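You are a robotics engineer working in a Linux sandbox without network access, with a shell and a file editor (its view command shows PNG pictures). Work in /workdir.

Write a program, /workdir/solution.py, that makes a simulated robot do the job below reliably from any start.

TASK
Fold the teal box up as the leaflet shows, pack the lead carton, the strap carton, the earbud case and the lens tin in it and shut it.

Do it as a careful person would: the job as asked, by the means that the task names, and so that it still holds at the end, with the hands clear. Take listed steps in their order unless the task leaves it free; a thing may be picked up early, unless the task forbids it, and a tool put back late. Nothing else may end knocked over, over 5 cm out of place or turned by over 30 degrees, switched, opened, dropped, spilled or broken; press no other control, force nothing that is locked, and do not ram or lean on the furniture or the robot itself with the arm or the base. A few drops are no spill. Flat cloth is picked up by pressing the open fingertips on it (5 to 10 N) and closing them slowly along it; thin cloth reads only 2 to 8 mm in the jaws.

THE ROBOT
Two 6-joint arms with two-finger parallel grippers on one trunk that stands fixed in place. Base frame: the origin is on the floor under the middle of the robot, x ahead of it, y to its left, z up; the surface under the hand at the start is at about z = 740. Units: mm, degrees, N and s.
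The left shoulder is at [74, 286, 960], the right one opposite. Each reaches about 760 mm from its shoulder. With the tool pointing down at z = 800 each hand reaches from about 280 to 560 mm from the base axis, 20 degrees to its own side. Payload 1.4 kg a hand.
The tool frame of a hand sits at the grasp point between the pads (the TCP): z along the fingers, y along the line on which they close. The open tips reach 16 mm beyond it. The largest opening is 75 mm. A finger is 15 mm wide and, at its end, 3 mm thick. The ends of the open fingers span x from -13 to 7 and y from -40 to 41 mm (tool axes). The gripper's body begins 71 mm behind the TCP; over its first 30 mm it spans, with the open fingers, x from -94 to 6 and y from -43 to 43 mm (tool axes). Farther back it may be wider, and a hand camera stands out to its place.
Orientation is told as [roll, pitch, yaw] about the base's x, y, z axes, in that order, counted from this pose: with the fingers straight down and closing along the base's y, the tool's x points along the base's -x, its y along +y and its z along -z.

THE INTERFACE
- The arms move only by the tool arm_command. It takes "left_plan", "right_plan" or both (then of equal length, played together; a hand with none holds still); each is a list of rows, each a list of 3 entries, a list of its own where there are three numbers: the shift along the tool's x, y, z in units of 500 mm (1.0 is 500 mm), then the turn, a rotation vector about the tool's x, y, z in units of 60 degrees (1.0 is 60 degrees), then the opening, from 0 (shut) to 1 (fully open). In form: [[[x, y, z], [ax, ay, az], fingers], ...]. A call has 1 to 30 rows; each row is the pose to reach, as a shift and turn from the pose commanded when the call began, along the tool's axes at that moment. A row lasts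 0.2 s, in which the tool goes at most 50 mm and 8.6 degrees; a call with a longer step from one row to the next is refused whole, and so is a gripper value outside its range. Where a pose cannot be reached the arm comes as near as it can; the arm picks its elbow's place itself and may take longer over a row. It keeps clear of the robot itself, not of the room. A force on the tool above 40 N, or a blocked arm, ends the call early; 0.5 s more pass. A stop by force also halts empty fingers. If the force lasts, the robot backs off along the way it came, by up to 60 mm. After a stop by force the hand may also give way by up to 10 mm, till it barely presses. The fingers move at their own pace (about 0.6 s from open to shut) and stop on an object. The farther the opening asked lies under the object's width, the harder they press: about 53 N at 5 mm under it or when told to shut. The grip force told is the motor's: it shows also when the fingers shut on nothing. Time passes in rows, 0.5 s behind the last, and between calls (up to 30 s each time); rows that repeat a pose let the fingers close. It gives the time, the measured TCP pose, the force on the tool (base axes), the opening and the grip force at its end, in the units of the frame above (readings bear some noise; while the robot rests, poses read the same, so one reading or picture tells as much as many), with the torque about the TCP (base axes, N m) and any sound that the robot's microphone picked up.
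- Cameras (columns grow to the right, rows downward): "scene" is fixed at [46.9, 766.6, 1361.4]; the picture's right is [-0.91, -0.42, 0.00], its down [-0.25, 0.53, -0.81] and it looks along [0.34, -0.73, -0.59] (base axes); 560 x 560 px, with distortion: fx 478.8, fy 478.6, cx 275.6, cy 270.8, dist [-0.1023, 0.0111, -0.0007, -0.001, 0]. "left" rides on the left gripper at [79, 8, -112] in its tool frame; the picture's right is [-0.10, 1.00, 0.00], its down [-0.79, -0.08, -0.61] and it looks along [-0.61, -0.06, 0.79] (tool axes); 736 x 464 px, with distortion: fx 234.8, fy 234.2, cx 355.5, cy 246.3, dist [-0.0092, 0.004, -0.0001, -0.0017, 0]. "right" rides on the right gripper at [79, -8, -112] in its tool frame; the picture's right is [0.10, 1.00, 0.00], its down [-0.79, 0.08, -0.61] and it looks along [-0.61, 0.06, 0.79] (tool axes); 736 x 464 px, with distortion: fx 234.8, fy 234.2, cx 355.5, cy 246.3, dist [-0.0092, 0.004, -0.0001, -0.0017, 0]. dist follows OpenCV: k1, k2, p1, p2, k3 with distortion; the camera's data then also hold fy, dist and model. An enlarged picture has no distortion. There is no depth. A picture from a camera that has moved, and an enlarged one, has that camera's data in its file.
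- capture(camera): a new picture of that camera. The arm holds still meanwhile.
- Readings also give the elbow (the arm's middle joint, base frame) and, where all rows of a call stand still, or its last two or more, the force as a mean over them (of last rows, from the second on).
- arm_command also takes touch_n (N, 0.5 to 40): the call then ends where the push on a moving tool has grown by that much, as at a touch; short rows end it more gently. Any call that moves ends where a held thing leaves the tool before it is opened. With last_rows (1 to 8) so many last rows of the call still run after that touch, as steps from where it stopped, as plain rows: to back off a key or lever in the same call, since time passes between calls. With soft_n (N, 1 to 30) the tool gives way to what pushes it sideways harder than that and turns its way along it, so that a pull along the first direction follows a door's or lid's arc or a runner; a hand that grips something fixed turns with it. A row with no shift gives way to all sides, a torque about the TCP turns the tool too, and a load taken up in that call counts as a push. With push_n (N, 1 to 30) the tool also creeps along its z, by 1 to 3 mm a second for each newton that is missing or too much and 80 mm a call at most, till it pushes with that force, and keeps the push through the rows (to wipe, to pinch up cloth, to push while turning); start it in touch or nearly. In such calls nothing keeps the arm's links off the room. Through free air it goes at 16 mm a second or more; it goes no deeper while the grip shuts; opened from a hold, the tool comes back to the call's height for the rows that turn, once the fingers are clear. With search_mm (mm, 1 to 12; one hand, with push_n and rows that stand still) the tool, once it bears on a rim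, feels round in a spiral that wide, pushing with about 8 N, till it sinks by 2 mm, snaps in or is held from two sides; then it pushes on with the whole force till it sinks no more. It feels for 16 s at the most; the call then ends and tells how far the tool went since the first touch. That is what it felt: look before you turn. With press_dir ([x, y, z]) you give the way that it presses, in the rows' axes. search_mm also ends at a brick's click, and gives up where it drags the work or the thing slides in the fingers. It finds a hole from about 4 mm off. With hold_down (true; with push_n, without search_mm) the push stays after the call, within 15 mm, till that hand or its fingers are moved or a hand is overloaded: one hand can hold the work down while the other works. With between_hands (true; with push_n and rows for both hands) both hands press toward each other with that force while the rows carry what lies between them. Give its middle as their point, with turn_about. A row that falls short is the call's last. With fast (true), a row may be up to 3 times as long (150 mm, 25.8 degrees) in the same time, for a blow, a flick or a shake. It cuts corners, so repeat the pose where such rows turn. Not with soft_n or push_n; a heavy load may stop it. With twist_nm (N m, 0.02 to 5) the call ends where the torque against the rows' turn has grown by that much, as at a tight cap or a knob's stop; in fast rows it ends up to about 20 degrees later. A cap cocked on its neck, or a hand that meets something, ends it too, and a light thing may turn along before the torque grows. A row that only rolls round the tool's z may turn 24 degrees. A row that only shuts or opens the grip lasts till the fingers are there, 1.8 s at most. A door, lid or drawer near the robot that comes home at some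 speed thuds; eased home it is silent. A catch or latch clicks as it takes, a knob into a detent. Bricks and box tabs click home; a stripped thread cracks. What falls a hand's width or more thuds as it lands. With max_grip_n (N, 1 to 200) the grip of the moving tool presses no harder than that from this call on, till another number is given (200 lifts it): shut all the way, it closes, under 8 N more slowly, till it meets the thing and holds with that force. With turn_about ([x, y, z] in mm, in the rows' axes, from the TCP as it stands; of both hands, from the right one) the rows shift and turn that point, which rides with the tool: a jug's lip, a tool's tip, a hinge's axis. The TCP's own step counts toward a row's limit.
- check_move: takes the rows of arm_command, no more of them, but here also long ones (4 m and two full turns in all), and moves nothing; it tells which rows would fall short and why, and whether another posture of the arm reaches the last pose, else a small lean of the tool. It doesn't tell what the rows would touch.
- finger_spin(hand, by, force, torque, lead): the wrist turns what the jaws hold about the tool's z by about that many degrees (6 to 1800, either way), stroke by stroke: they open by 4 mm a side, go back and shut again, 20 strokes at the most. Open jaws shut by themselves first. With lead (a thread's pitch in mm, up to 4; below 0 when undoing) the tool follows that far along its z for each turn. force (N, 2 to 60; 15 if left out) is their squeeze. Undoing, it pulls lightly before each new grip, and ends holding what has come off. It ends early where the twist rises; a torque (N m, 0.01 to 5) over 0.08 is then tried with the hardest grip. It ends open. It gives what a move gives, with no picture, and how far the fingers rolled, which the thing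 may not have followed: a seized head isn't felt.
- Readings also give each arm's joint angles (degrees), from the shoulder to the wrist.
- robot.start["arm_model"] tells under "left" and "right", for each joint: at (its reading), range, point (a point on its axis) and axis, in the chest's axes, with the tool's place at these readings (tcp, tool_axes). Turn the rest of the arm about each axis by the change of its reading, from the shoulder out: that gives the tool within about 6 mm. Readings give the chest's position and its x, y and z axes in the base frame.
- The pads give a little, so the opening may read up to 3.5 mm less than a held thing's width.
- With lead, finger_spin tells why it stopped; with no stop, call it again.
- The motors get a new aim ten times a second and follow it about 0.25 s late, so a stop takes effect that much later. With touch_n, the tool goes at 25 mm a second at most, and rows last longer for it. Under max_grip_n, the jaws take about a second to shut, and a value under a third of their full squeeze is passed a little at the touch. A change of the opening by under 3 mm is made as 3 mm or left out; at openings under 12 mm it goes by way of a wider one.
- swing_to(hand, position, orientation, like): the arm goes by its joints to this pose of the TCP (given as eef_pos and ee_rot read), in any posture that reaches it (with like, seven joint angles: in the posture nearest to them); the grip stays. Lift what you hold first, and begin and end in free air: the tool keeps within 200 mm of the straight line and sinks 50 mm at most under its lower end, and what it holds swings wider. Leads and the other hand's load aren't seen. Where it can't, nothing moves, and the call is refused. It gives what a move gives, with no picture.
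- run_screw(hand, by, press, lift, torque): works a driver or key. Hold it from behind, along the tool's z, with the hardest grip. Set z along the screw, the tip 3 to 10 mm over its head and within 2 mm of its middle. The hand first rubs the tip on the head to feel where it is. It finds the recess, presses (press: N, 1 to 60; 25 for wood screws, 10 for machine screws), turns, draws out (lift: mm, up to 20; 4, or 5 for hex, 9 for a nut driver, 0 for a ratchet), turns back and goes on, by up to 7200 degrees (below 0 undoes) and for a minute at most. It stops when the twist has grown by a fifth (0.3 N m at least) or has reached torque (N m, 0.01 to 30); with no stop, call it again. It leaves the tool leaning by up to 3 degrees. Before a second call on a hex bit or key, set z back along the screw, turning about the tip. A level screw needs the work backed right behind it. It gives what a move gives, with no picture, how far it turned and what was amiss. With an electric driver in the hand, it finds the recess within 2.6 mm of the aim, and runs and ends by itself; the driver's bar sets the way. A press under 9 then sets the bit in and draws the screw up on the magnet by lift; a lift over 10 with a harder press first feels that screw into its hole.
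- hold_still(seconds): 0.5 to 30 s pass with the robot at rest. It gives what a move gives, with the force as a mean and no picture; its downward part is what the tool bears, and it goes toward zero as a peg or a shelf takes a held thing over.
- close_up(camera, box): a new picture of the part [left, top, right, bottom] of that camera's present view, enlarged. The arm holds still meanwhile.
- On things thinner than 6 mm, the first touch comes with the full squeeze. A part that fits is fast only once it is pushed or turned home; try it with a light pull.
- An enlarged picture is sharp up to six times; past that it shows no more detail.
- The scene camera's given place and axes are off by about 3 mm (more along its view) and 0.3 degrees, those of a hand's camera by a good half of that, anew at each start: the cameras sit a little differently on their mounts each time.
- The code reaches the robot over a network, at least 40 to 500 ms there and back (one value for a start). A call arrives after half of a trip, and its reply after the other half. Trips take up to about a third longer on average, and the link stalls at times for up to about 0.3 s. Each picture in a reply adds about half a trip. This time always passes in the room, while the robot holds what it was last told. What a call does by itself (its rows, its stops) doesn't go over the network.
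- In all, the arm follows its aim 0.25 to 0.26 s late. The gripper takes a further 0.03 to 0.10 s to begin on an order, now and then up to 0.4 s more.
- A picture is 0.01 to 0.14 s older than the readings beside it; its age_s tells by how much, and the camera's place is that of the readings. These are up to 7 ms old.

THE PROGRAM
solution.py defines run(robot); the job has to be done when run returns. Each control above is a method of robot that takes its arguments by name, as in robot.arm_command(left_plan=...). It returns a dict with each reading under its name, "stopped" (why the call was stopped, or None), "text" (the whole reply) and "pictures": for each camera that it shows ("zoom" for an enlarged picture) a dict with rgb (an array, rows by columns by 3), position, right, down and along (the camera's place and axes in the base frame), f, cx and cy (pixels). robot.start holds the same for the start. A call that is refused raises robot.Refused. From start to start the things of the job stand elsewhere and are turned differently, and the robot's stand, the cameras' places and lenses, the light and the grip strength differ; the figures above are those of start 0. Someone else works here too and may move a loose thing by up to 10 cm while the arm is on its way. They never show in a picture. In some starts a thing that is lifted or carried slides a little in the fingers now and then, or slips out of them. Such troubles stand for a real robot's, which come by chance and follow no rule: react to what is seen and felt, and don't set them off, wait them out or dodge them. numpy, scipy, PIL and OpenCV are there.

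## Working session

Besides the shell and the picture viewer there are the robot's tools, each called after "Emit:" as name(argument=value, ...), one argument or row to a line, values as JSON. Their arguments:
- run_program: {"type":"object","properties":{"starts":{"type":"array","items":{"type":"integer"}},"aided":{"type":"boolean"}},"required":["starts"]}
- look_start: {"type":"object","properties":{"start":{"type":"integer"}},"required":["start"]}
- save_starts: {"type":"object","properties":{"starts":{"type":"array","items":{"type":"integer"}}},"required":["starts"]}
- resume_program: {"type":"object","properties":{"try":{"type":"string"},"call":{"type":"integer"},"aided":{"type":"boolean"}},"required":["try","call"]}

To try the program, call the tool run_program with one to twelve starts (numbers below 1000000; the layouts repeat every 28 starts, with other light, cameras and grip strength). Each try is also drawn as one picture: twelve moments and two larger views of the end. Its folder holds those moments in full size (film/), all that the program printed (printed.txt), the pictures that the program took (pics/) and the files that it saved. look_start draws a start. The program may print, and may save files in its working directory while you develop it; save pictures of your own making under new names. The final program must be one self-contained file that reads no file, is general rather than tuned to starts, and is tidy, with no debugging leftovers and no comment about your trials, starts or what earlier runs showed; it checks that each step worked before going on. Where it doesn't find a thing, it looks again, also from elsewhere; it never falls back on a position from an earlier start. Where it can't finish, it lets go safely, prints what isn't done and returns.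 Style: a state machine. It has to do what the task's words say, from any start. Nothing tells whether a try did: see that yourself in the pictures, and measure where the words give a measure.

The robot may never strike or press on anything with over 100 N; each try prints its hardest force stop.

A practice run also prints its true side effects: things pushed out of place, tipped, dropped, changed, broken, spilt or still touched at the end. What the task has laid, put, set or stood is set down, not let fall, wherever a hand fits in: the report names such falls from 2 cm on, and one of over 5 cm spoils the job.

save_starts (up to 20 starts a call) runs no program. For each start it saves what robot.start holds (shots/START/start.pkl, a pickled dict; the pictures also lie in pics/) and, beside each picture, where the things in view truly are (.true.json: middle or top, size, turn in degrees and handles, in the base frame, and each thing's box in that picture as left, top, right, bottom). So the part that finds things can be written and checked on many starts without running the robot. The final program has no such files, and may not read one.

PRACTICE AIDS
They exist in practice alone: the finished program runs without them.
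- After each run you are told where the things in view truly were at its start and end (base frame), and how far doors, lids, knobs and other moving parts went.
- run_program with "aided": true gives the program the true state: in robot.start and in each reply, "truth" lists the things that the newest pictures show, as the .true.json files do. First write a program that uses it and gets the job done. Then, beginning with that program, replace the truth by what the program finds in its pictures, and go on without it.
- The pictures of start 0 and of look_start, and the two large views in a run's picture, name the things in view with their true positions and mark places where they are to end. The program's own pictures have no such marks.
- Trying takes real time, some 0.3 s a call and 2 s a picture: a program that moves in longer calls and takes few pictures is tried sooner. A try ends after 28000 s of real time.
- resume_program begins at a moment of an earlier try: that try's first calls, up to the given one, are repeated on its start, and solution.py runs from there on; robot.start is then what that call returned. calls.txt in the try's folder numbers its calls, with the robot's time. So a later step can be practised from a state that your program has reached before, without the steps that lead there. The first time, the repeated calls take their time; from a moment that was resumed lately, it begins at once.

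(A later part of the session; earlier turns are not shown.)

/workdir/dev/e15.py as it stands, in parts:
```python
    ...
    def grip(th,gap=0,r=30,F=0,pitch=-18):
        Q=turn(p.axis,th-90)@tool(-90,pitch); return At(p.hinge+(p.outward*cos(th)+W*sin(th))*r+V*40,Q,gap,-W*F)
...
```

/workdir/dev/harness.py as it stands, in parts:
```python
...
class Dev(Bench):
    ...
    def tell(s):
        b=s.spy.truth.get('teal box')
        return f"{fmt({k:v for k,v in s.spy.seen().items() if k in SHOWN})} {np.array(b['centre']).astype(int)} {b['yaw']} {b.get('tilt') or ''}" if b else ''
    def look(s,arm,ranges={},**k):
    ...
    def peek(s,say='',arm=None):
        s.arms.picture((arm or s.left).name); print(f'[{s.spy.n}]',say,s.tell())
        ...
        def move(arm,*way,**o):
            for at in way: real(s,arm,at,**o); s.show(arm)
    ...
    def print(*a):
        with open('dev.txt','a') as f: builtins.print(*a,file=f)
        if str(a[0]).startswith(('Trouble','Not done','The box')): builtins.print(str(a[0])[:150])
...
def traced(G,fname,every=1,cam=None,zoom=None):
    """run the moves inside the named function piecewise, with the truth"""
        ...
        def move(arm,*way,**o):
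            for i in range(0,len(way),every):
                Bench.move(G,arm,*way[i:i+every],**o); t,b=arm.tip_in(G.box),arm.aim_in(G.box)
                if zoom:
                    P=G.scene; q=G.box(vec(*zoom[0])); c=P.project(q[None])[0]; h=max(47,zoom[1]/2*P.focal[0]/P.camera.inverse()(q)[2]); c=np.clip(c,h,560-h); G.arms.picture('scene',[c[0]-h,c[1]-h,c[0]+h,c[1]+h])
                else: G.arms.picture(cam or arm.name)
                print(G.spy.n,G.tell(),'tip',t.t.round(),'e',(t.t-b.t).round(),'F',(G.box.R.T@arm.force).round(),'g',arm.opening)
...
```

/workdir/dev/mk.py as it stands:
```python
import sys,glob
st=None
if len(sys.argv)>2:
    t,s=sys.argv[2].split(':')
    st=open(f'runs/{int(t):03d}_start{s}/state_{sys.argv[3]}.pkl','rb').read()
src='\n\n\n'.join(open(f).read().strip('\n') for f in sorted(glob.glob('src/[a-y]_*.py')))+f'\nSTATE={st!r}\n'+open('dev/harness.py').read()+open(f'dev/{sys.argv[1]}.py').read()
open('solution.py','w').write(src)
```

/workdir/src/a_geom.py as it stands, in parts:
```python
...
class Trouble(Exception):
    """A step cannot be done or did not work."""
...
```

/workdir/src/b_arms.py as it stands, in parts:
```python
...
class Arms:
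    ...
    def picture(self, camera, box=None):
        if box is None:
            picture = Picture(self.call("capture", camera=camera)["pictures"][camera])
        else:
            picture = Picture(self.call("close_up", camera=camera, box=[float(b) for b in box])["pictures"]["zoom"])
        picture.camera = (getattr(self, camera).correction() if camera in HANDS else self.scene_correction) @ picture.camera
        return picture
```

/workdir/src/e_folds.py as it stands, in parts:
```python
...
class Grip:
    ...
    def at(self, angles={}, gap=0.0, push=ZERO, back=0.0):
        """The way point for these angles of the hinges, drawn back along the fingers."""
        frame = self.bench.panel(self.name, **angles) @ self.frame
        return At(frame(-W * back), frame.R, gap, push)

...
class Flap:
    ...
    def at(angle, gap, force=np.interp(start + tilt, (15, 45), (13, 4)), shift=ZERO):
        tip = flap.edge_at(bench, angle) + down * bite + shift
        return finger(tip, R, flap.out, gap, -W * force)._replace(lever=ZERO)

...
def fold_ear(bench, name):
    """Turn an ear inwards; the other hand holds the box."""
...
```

Emit:
resume_program(
  try="109_start4",
  call=335,
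  aided=true,
)

```text
start 4: the program ran to its end; ended at 949 s after 88 calls; force stops 2, the hardest at 40 N; side effects: order box lid is still touched; picture: runs/114_start4/film.png
truly, at the start (base frame, mm): teal box middle [455.0, 130.0, 741.0], turned 7.0 degrees; lead carton middle [529.0, -162.0, 750.0], turned -53.0 degrees; teal box inside top [455.0, 132.0, 743.0], turned 7.0 degrees; strap carton middle [489.0, -53.0, 751.0], turned -91.0 degrees; earbud case middle [391.0, -218.0, 750.0], turned -175.0 degrees; lens tin middle [615.0, -84.0, 749.0], turned 29.0 degrees; teal box left side middle [333.0, 114.0, 741.0], turned to 0.0 degrees (shut 90.0, open 0.0); teal box left front ear middle [346.0, 13.0, 741.0], turned to -0.0 degrees (shut 90.0, open 0.0); teal box left back ear middle [320.0, 216.0, 741.0], turned to 0.0 degrees (shut 90.0, open 0.0); teal box front wall middle [468.0, 28.0, 741.0], turned to -0.0 degrees (shut 90.0, open 0.0); teal box wall top middle [472.0, -2.0, 741.0], turned to -0.0 degrees (shut 90.0, open 0.0); teal box back wall middle [442.0, 232.0, 741.0], turned to 0.0 degrees (shut 90.0, open 0.0); teal box inner wall middle [476.0, -31.0, 741.0], turned to 0.0 degrees (shut 90.0, open 0.0); teal box left lid wing middle [318.0, 319.0, 741.0], turned to 0.0 degrees (shut 90.0, open 0.0); teal box right side middle [577.0, 146.0, 741.0], turned to -0.0 degrees (shut 90.0, open 0.0); teal box lid middle [429.0, 330.0, 741.0], turned to 0.0 degrees (shut 90.0, open 0.0)
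truly, at the end (base frame, mm): teal box middle [393.0, 18.0, 742.0], turned -10.0 degrees; lead carton middle [344.0, -307.0, 750.0], turned 180.0 degrees; teal box inside top [393.0, 20.0, 743.0], turned -10.0 degrees; strap carton middle [415.0, -236.0, 748.0], turned -179.0 degrees; earbud case middle [341.0, -237.0, 750.0], turned 178.0 degrees; lens tin middle [412.0, -301.0, 749.0], turned 82.0 degrees; teal box lid middle [427.0, 217.0, 741.0], turned to 0.0 degrees (shut 90.0, open 0.0); teal box left front ear middle [311.0, -43.0, 771.0], turned to 87.9 degrees (shut 90.0, open 0.0); teal box lid flap middle [443.0, 309.0, 742.0], turned to 0.3 degrees (shut 90.0, open 0.0); teal box left side middle [295.0, 35.0, 768.0], turned to 83.1 degrees (shut 90.0, open 0.0); teal box back wall middle [411.0, 120.0, 741.0], turned to -0.0 degrees (shut 90.0, open 0.0); teal box front wall middle [376.0, -83.0, 742.0], turned to 0.7 degrees (shut 90.0, open 0.0); teal box right lid wing middle [538.0, 201.0, 742.0], turned to 0.2 degrees (shut 90.0, open 0.0); teal box left lid wing middle [317.0, 239.0, 742.0], turned to 0.2 degrees (shut 90.0, open 0.0); teal box wall top middle [371.0, -113.0, 742.0], turned to -0.0 degrees (shut 90.0, open 0.0); teal box inner wall middle [366.0, -142.0, 743.0], turned to 0.2 degrees (shut 90.0, open 0.0)
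truly, parts that move: teal box left side turns from 90 (shut) to 0 (open) degrees: 0 at the start, 0 to 161 on the way, 83.1 at the end; teal box left front ear turns from 90 (shut) to 0 (open) degrees: -0 at the start, -77.9 to 148.2 on the way, 87.9 at the end; teal box left back ear turns from 90 (shut) to 0 (open) degrees: 0 at the start, -77.9 to 150.4 on the way, 88.3 at the end; teal box front wall turns from 90 (shut) to 0 (open) degrees: -0 at the start, -3.7 to 3.6 on the way, 0.7 at the end; teal box wall top turns from 90 (shut) to 0 (open) degrees: -0 at the start, -0.2 to 0.8 on the way, -0 at the end; teal box back wall turns from 90 (shut) to 0 (open) degrees: 0 at the start, -13.3 to 8.6 on the way, -0 at the end; teal box inner wall turns from 90 (shut) to 0 (open) degrees: 0 at the start, -0.1 to 1.8 on the way, 0.2 at the end; teal box left lid wing turns from 90 (shut) to 0 (open) degrees: 0 at the start, 0 to 0.2 on the way, 0.2 at the end
   27.] e [-3.  2. -0.] F [ 0.  4. -0.] g 2.7
368 LS=82 LFE=29 [389  20 742] -11.0 1 tip [ -70. -108.   27.] e [ 4. -6.  0.] F [ 3.  3. -1.] g 5.0
370 LS=78 LFE=50 [392  20 742] -10.0  tip [ -60. -102.   27.] e [ 5. -9. -0.] F [ 2.  2. -1.] g 7.5
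372 LS=74 LFE=70 [392  20 743] -10.0 1 tip [-57. -92.  30.] e [  4. -11.   3.] F [-0. -1.  3.] g 6.3
374 LS=72 LFE=90 [392  20 743] -10.0 1 tip [-57. -82.  30.] e [  3. -13.   3.] F [-0. -1.  3.] g 2.3
376 LS=72 LFE=90 [392  20 743] -10.0 1 tip [-57. -82.  30.] e [  3. -13.   3.] F [-0. -2.  2.] g 2.3
     twisted 2.2 0.7
379 LS=72 LFE=84 [392  20 745] -10.0 3 tip [-57. -84.  35.] e [  3. -10.   8.] F [-1. -9.  6.] g 2.3
381 LS=71 LFE=68 [392  20 749] -10.0 6 tip [-59. -90.  43.] e [ 3. -6. 16.] F [ -3. -10.  11.] g 2.7
383 LS=73 LFE=51 [392  21 753] -10.0 9 tip [-61. -96.  50.] e [ 5. -2. 23.] F [ -3. -10.  13.] g 3.0
385 LS=77 LFE=52 [392  20 742] -10.0  tip [-66. -94.  29.] e [ 0. -0.  2.] F [-0.  0.  1.] g 29.8
387 LS=77 LFE=52 [392  20 742] -10.0  tip [-66. -94.  29.] e [-0. -0.  2.] F [-1. -0.  1.] g 29.8
389 LS=77 LFE=52 [392  20 742] -10.0  tip [-70. -86.  77.] e [2. 3. 0.] F [-1. -1. -2.] g 29.8
     left front ear 56.4 150.0 0.0
398 LS=85 LFE=64 [391  21 745] -10.0 3 tip [-64. -90.  29.] e [-0. -1.  2.] F [-2. -3.  1.] g 2.0
400 LS=84 LFE=81 [391  21 744] -10.0 1 tip [-60. -79.  27.] e [-0. -1.  0.] F [-4. -2.  1.] g 2.0
402 LS=83 LFE=97 [391  21 743] -10.0  tip [-61. -68.  26.] e [-1. -1. -1.] F [-3. -1. -2.] g 2.0
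404 LS=83 LFE=114 [391  20 743] -10.0 1 tip [-64. -57.  25.] e [-0. -0. -3.] F [-3. -2. -1.] g 2.1
406 LS=83 LFE=130 [393  20 745] -10.0 2 tip [-68. -48.  25.] e [ 2.  0. -2.] F [-2. -1. -1.] g 2.2
408 LS=84 LFE=148 [393  20 746] -10.0 4 tip [-76. -41.  25.] e [ 2.  0. -2.] F [-1.  0. -2.] g 2.3
410 LS=84 LFE=148 [393  19 746] -10.0 4 tip [-76. -41.  25.] e [ 2.  1. -2.] F [-2.  1. -1.] g 2.2
     twisted 2.2 1.3
413 LS=84 LFE=136 [393  19 745] -10.0 3 tip [-68. -46.  25.] e [ 4.  0. -2.] F [ 3.  5. -0.] g 2.2
415 LS=83 LFE=112 [393  19 743] -10.0 1 tip [-58. -60.  25.] e [ 4. -1. -2.] F [ 3.  4. -0.] g 2.1
417 LS=83 LFE=88 [393  18 742] -10.0 1 tip [-55. -76.  26.] e [ 5. -2. -1.] F [ 3.  1. -1.] g 2.0
419 LS=83 LFE=88 [393  18 742] -10.0  tip [-55. -76.  26.] e [ 5. -1. -1.] F [ 2.  3. -1.] g 30.0
421 LS=83 LFE=88 [393  18 742] -10.0  tip [-55. -76.  26.] e [ 4. -1. -1.] F [ 2.  2. -1.] g 30.0
423 LS=83 LFE=88 [393  18 742] -10.0  tip [-54. -75.  76.] e [ 5. -0. -1.] F [ 0. -0. -2.] g 30.0
```

```bash
cd /workdir; head -12 runs/114_start4/printed.txt | cut -c1-200; cat > dev/pics.py <<'E'
"""python3 dev/pics.py run start first last [step] : contact sheet of the program's own pictures"""
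import sys,glob,cv2,numpy as np,os
d=f'/workdir/runs/{int(sys.argv[1]):03d}_start{sys.argv[2]}/pics/'; fs=sorted(f for f in os.listdir(d) if f.endswith('png') and not f.startswith('000'))
fs=[f for f in fs if int(sys.argv[3])<=int(f.split('_')[0])<=int(sys.argv[4])][::int(sys.argv[5]) if len(sys.argv)>5 else 1]
H=int(os.environ.get('H',390)); ims=[]
for f in fs[:12]:
    im=((cv2.imread(d+f)/255.)**.8*255).astype(np.uint8); im=cv2.resize(im,(int(im.shape[1]*H/im.shape[0]),H),interpolation=cv2.INTER_AREA); cv2.putText(im,f,(4,16),0,.55,(0,255,255),2); ims.append(im)
rows=[[]]
for im in ims:
    if sum(i.shape[1] for i in rows[-1])+im.shape[1]>1600: rows.append([])
    rows[-1].append(im)
rows=[np.hstack(r) for r in rows]; W=max(r.shape[1] for r in rows)
cv2.imwrite('/workdir/tmp/a.png',np.vstack([np.pad(r,((0,0),(0,W-r.shape[1]),(0,0))) for r in rows])); print(len(fs))
E
ls runs/114_start4/pics | grep png | tail -32 | tr '\n' ' '
```

```text
     seen earb 0.99 stra 0.98 lens 0.98 lead 0.97 lens 0.74 earb 0.74 stra 0.63
[350] S 0.90 [385  27] -15 err [-7. -1.] -1  | off 
     left front ear -11.0 96.3 10.0
364 LS=92 [371  28 744] -16.0 2 tip [-104. -103.   27.] e [-7.  7. -0.] F [ 0.  6. -0.] g 2.0
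366 LS=89 LFE=14 [379  23 743] -14.0 1 tip [ -88. -106.   27.] e [-3.  2. -0.] F [ 0.  4. -0.] g 2.7
368 LS=82 LFE=29 [389  20 742] -11.0 1 tip [ -70. -108.   27.] e [ 4. -6.  0.] F [ 3.  3. -1.] g 5.0
370 LS=78 LFE=50 [392  20 742] -10.0  tip [ -60. -102.   27.] e [ 5. -9. -0.] F [ 2.  2. -1.] g 7.5
372 LS=74 LFE=70 [392  20 743] -10.0 1 tip [-57. -92.  30.] e [  4. -11.   3.] F [-0. -1.  3.] g 6.3
374 LS=72 LFE=90 [392  20 743] -10.0 1 tip [-57. -82.  30.] e [  3. -13.   3.] F [-0. -1.  3.] g 2.3
376 LS=72 LFE=90 [392  20 743] -10.0 1 tip [-57. -82.  30.] e [  3. -13.   3.] F [-0. -2.  2.] g 2.3
     twisted 2.2 0.7
379 LS=72 LFE=84 [392  20 745] -10.0 3 tip [-57. -84.  35.] e [  3. -10.   8.] F [-1. -9.  6.] g 2.3
387_left.png 398_scene.png 399_zoom.png 402_left.png 408_right.png 413_zoom.png 415_zoom.png 417_zoom.png 419_zoom.png 421_zoom.png 423_zoom.png 425_zoom.png 429_zoom.png 431_zoom.png 433_zoom.png 435_zoom.png 437_zoom.png 439_zoom.png 443_right.png 448_zoom.png 450_zoom.png 452_zoom.png 454_zoom.png 456_zoom.png 458_zoom.png 460_zoom.png 463_zoom.png 465_zoom.png 468_zoom.png 470_zoom.png 472_zoom.png 474_zoom.png 
```

```bash
cd /workdir; python3 dev/pics.py 114 4 413 437; 
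```

```text
12
```

View /workdir/tmp/a.png

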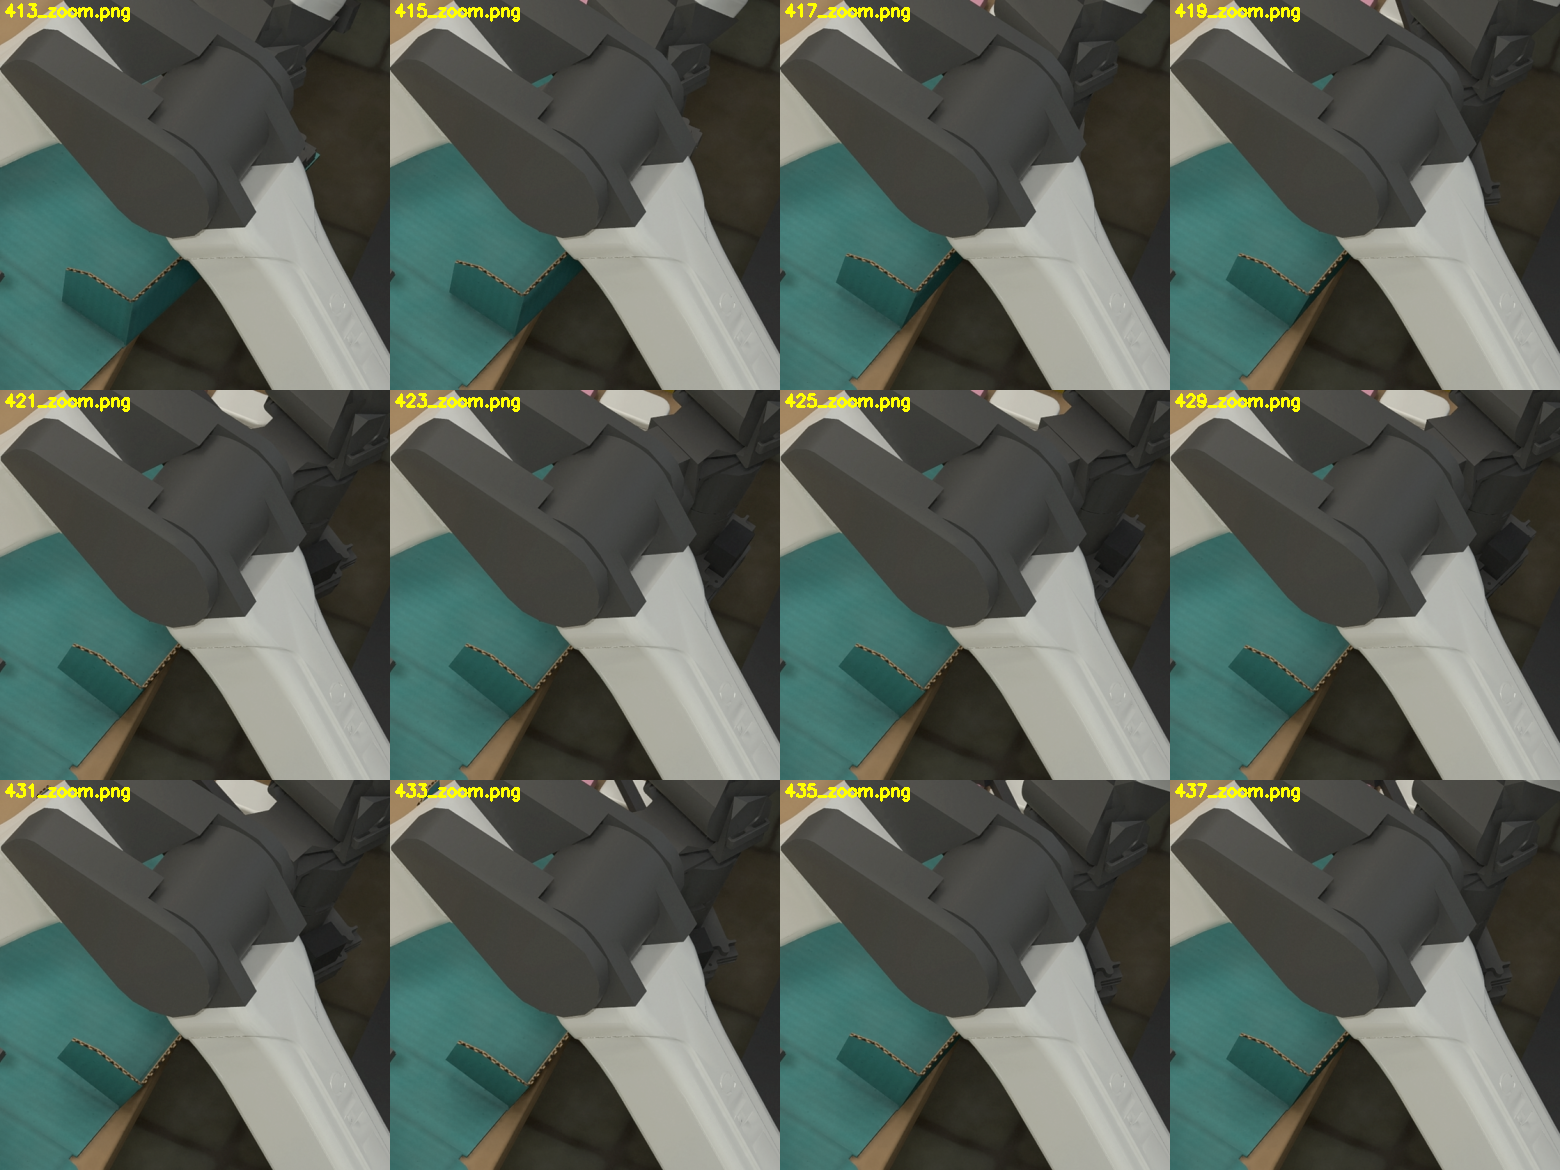

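```bash
cd /workdir; sed -i 's/return f"{fmt({k:v for k,v in s.spy.seen().items() if k in SHOWN})}/return f"{fmt({k:v for k,v in s.spy.seen().items() if k in SHOWN},-1 if len(SHOWN)<6 else 1.5)}/' dev/harness.py; cat > dev/e56.py <<'E'
def run(robot):
    global SHOWN, twist
    SHOWN=['left side','left front ear','front']
    G=Dev(robot)
    def tw(bench,arm,grip,first,last):
        for a in np.linspace(first,last,12)[:8]:
            G.move(arm,grip.at({grip.name:a})); G.arms.picture('left'); G.peek(f'{a:.0f} g={arm.opening}',arm)
        raise Trouble('enough')
    twist=tw; traced(G,'close_on',2,cam='left')
    try: fold_ear(G,'left front ear')
    except Trouble as t: print(t)
E
python3 dev/mk.py e56 109:4 335
```

```text
(no output)
```

Emit:
resume_program(
  try="109_start4",
  call=335,
  aided=true,
)

```text
start 4: the program ran to its end; ended at 894 s after 59 calls; force stops 0; side effects: order box lid is still touched; order box left side is still touched; order box left front ear is still touched; picture: runs/115_start4/film.png
truly, at the start (base frame, mm): teal box middle [455.0, 130.0, 741.0], turned 7.0 degrees; lead carton middle [529.0, -162.0, 750.0], turned -53.0 degrees; teal box inside top [455.0, 132.0, 743.0], turned 7.0 degrees; strap carton middle [489.0, -53.0, 751.0], turned -91.0 degrees; earbud case middle [391.0, -218.0, 750.0], turned -175.0 degrees; lens tin middle [615.0, -84.0, 749.0], turned 29.0 degrees; teal box left side middle [333.0, 114.0, 741.0], turned to 0.0 degrees (shut 90.0, open 0.0); teal box left front ear middle [346.0, 13.0, 741.0], turned to -0.0 degrees (shut 90.0, open 0.0); teal box left back ear middle [320.0, 216.0, 741.0], turned to 0.0 degrees (shut 90.0, open 0.0); teal box front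 wall middle [468.0, 28.0, 741.0], turned to -0.0 degrees (shut 90.0, open 0.0); teal box wall top middle [472.0, -2.0, 741.0], turned to -0.0 degrees (shut 90.0, open 0.0); teal box back wall middle [442.0, 232.0, 741.0], turned to 0.0 degrees (shut 90.0, open 0.0); teal box inner wall middle [476.0, -31.0, 741.0], turned to 0.0 degrees (shut 90.0, open 0.0); teal box left lid wing middle [318.0, 319.0, 741.0], turned to 0.0 degrees (shut 90.0, open 0.0); teal box right side middle [577.0, 146.0, 741.0], turned to -0.0 degrees (shut 90.0, open 0.0); teal box lid middle [429.0, 330.0, 741.0], turned to 0.0 degrees (shut 90.0, open 0.0)
truly, at the end (base frame, mm): teal box middle [386.0, 24.0, 741.0], turned -12.0 degrees; lead carton middle [344.0, -307.0, 750.0], turned 180.0 degrees; teal box inside top [386.0, 25.0, 743.0], turned -12.0 degrees; strap carton middle [415.0, -236.0, 748.0], turned -179.0 degrees; earbud case middle [341.0, -237.0, 750.0], turned 178.0 degrees; lens tin middle [412.0, -301.0, 749.0], turned 82.0 degrees; teal box left front ear middle [292.0, -49.0, 771.0], turned to 53.7 degrees (shut 90.0, open 0.0); teal box lid middle [427.0, 221.0, 741.0], turned to 0.0 degrees (shut 90.0, open 0.0); teal box lid flap middle [447.0, 312.0, 741.0], turned to 0.1 degrees (shut 90.0, open 0.0); teal box front wall middle [365.0, -77.0, 742.0], turned to 1.0 degrees (shut 90.0, open 0.0); teal box left side middle [288.0, 44.0, 768.0], turned to 82.4 degrees (shut 90.0, open 0.0); teal box wall top middle [359.0, -107.0, 743.0], turned to 0.3 degrees (shut 90.0, open 0.0); teal box back wall middle [407.0, 125.0, 741.0], turned to -0.0 degrees (shut 90.0, open 0.0); teal box right lid wing middle [538.0, 201.0, 742.0], turned to 0.2 degrees (shut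 90.0, open 0.0); teal box inner wall middle [352.0, -135.0, 743.0], turned to 0.2 degrees (shut 90.0, open 0.0); teal box left lid wing middle [318.0, 247.0, 742.0], turned to 0.3 degrees (shut 90.0, open 0.0)
truly, parts that move: teal box left side turns from 90 (shut) to 0 (open) degrees: 0 at the start, 0 to 91.3 on the way, 82.4 at the end; teal box left front ear turns from 90 (shut) to 0 (open) degrees: -0 at the start, -40.3 to 53.7 on the way, 53.7 at the end; teal box left back ear turns from 90 (shut) to 0 (open) degrees: 0 at the start, 0 to 88.6 on the way, 88.6 at the end; teal box front wall turns from 90 (shut) to 0 (open) degrees: -0 at the start, -0.2 to 2.2 on the way, 1 at the end; teal box wall top turns from 90 (shut) to 0 (open) degrees: -0 at the start, -0 to 0.3 on the way, 0.3 at the end; teal box back wall turns from 90 (shut) to 0 (open) degrees: 0 at the start, -8.8 to 0 on the way, -0 at the end; teal box inner wall turns from 90 (shut) to 0 (open) degrees: 0 at the start, 0 to 0.2 on the way, 0.2 at the end; teal box left lid wing turns from 90 (shut) to 0 (open) degrees: 0 at the start, 0 to 0.3 on the way, 0.3 at the end
     seen earb 0.99 stra 0.98 lens 0.97 lead 0.97 lens 0.75 earb 0.73 stra 0.63
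341 front=-0 LS=90 LFE=-40 [372 133 742] -1.0  tip [-99.   3.  36.] e [-2.  3. -2.] F [1. 0. 2.] g 44.0
344 front=-0 LS=89 LFE=-40 [376 134 742] 0.0  tip [-94.  -2.  37.] e [ 3. -2.  0.] F [ 2. -0.  0.] g 2.0
346 front=-0 LS=89 LFE=-40 [376 134 742] 0.0  tip [-94.  -2.  37.] e [ 3. -2.  0.] F [ 1. -1. -0.] g 2.0
[354] S 0.90 [387  28] -15 err [-7. -1.] -1  | off 
365 front=0 LS=89 LFE=-40 [380  29 742] -14.0  tip [-116. -103.   29.] e [ 3. -1.  1.] F [-1.  1.  1.] g 43.9
368 front=1 LS=89 LFE=-9 [373  29 743] -16.0 1 tip [-113. -103.   29.] e [ 6. -1.  2.] F [1. 2. 4.] g 2.2
370 front=2 LS=90 LFE=-8 [373  29 744] -16.0 2 tip [-108. -104.   29.] e [-5.  5.  2.] F [-1.  5.  1.] g 2.1
[373] -11 g=2.1 front=2 LS=90 LFE=-8 [373  29 744] -16.0 2
[376] -1 g=2.0 front=2 LS=91 LFE=-1 [374  29 745] -16.0 2
[379] 9 g=2.2 front=2 LS=89 LFE=1 [380  26 743] -14.0 1
[382] 18 g=2.3 front=1 LS=88 LFE=14 [386  24 743] -12.0 1
[385] 28 g=3.1 front=1 LS=87 LFE=23 [386  24 743] -12.0 1
[388] 38 g=4.2 front=1 LS=85 LFE=33 [386  24 743] -12.0 1
[391] 48 g=5.2 front=1 LS=84 LFE=43 [386  24 742] -12.0 
[394] 57 g=5.6 front=1 LS=82 LFE=54 [386  24 741] -12.0 
enough
```

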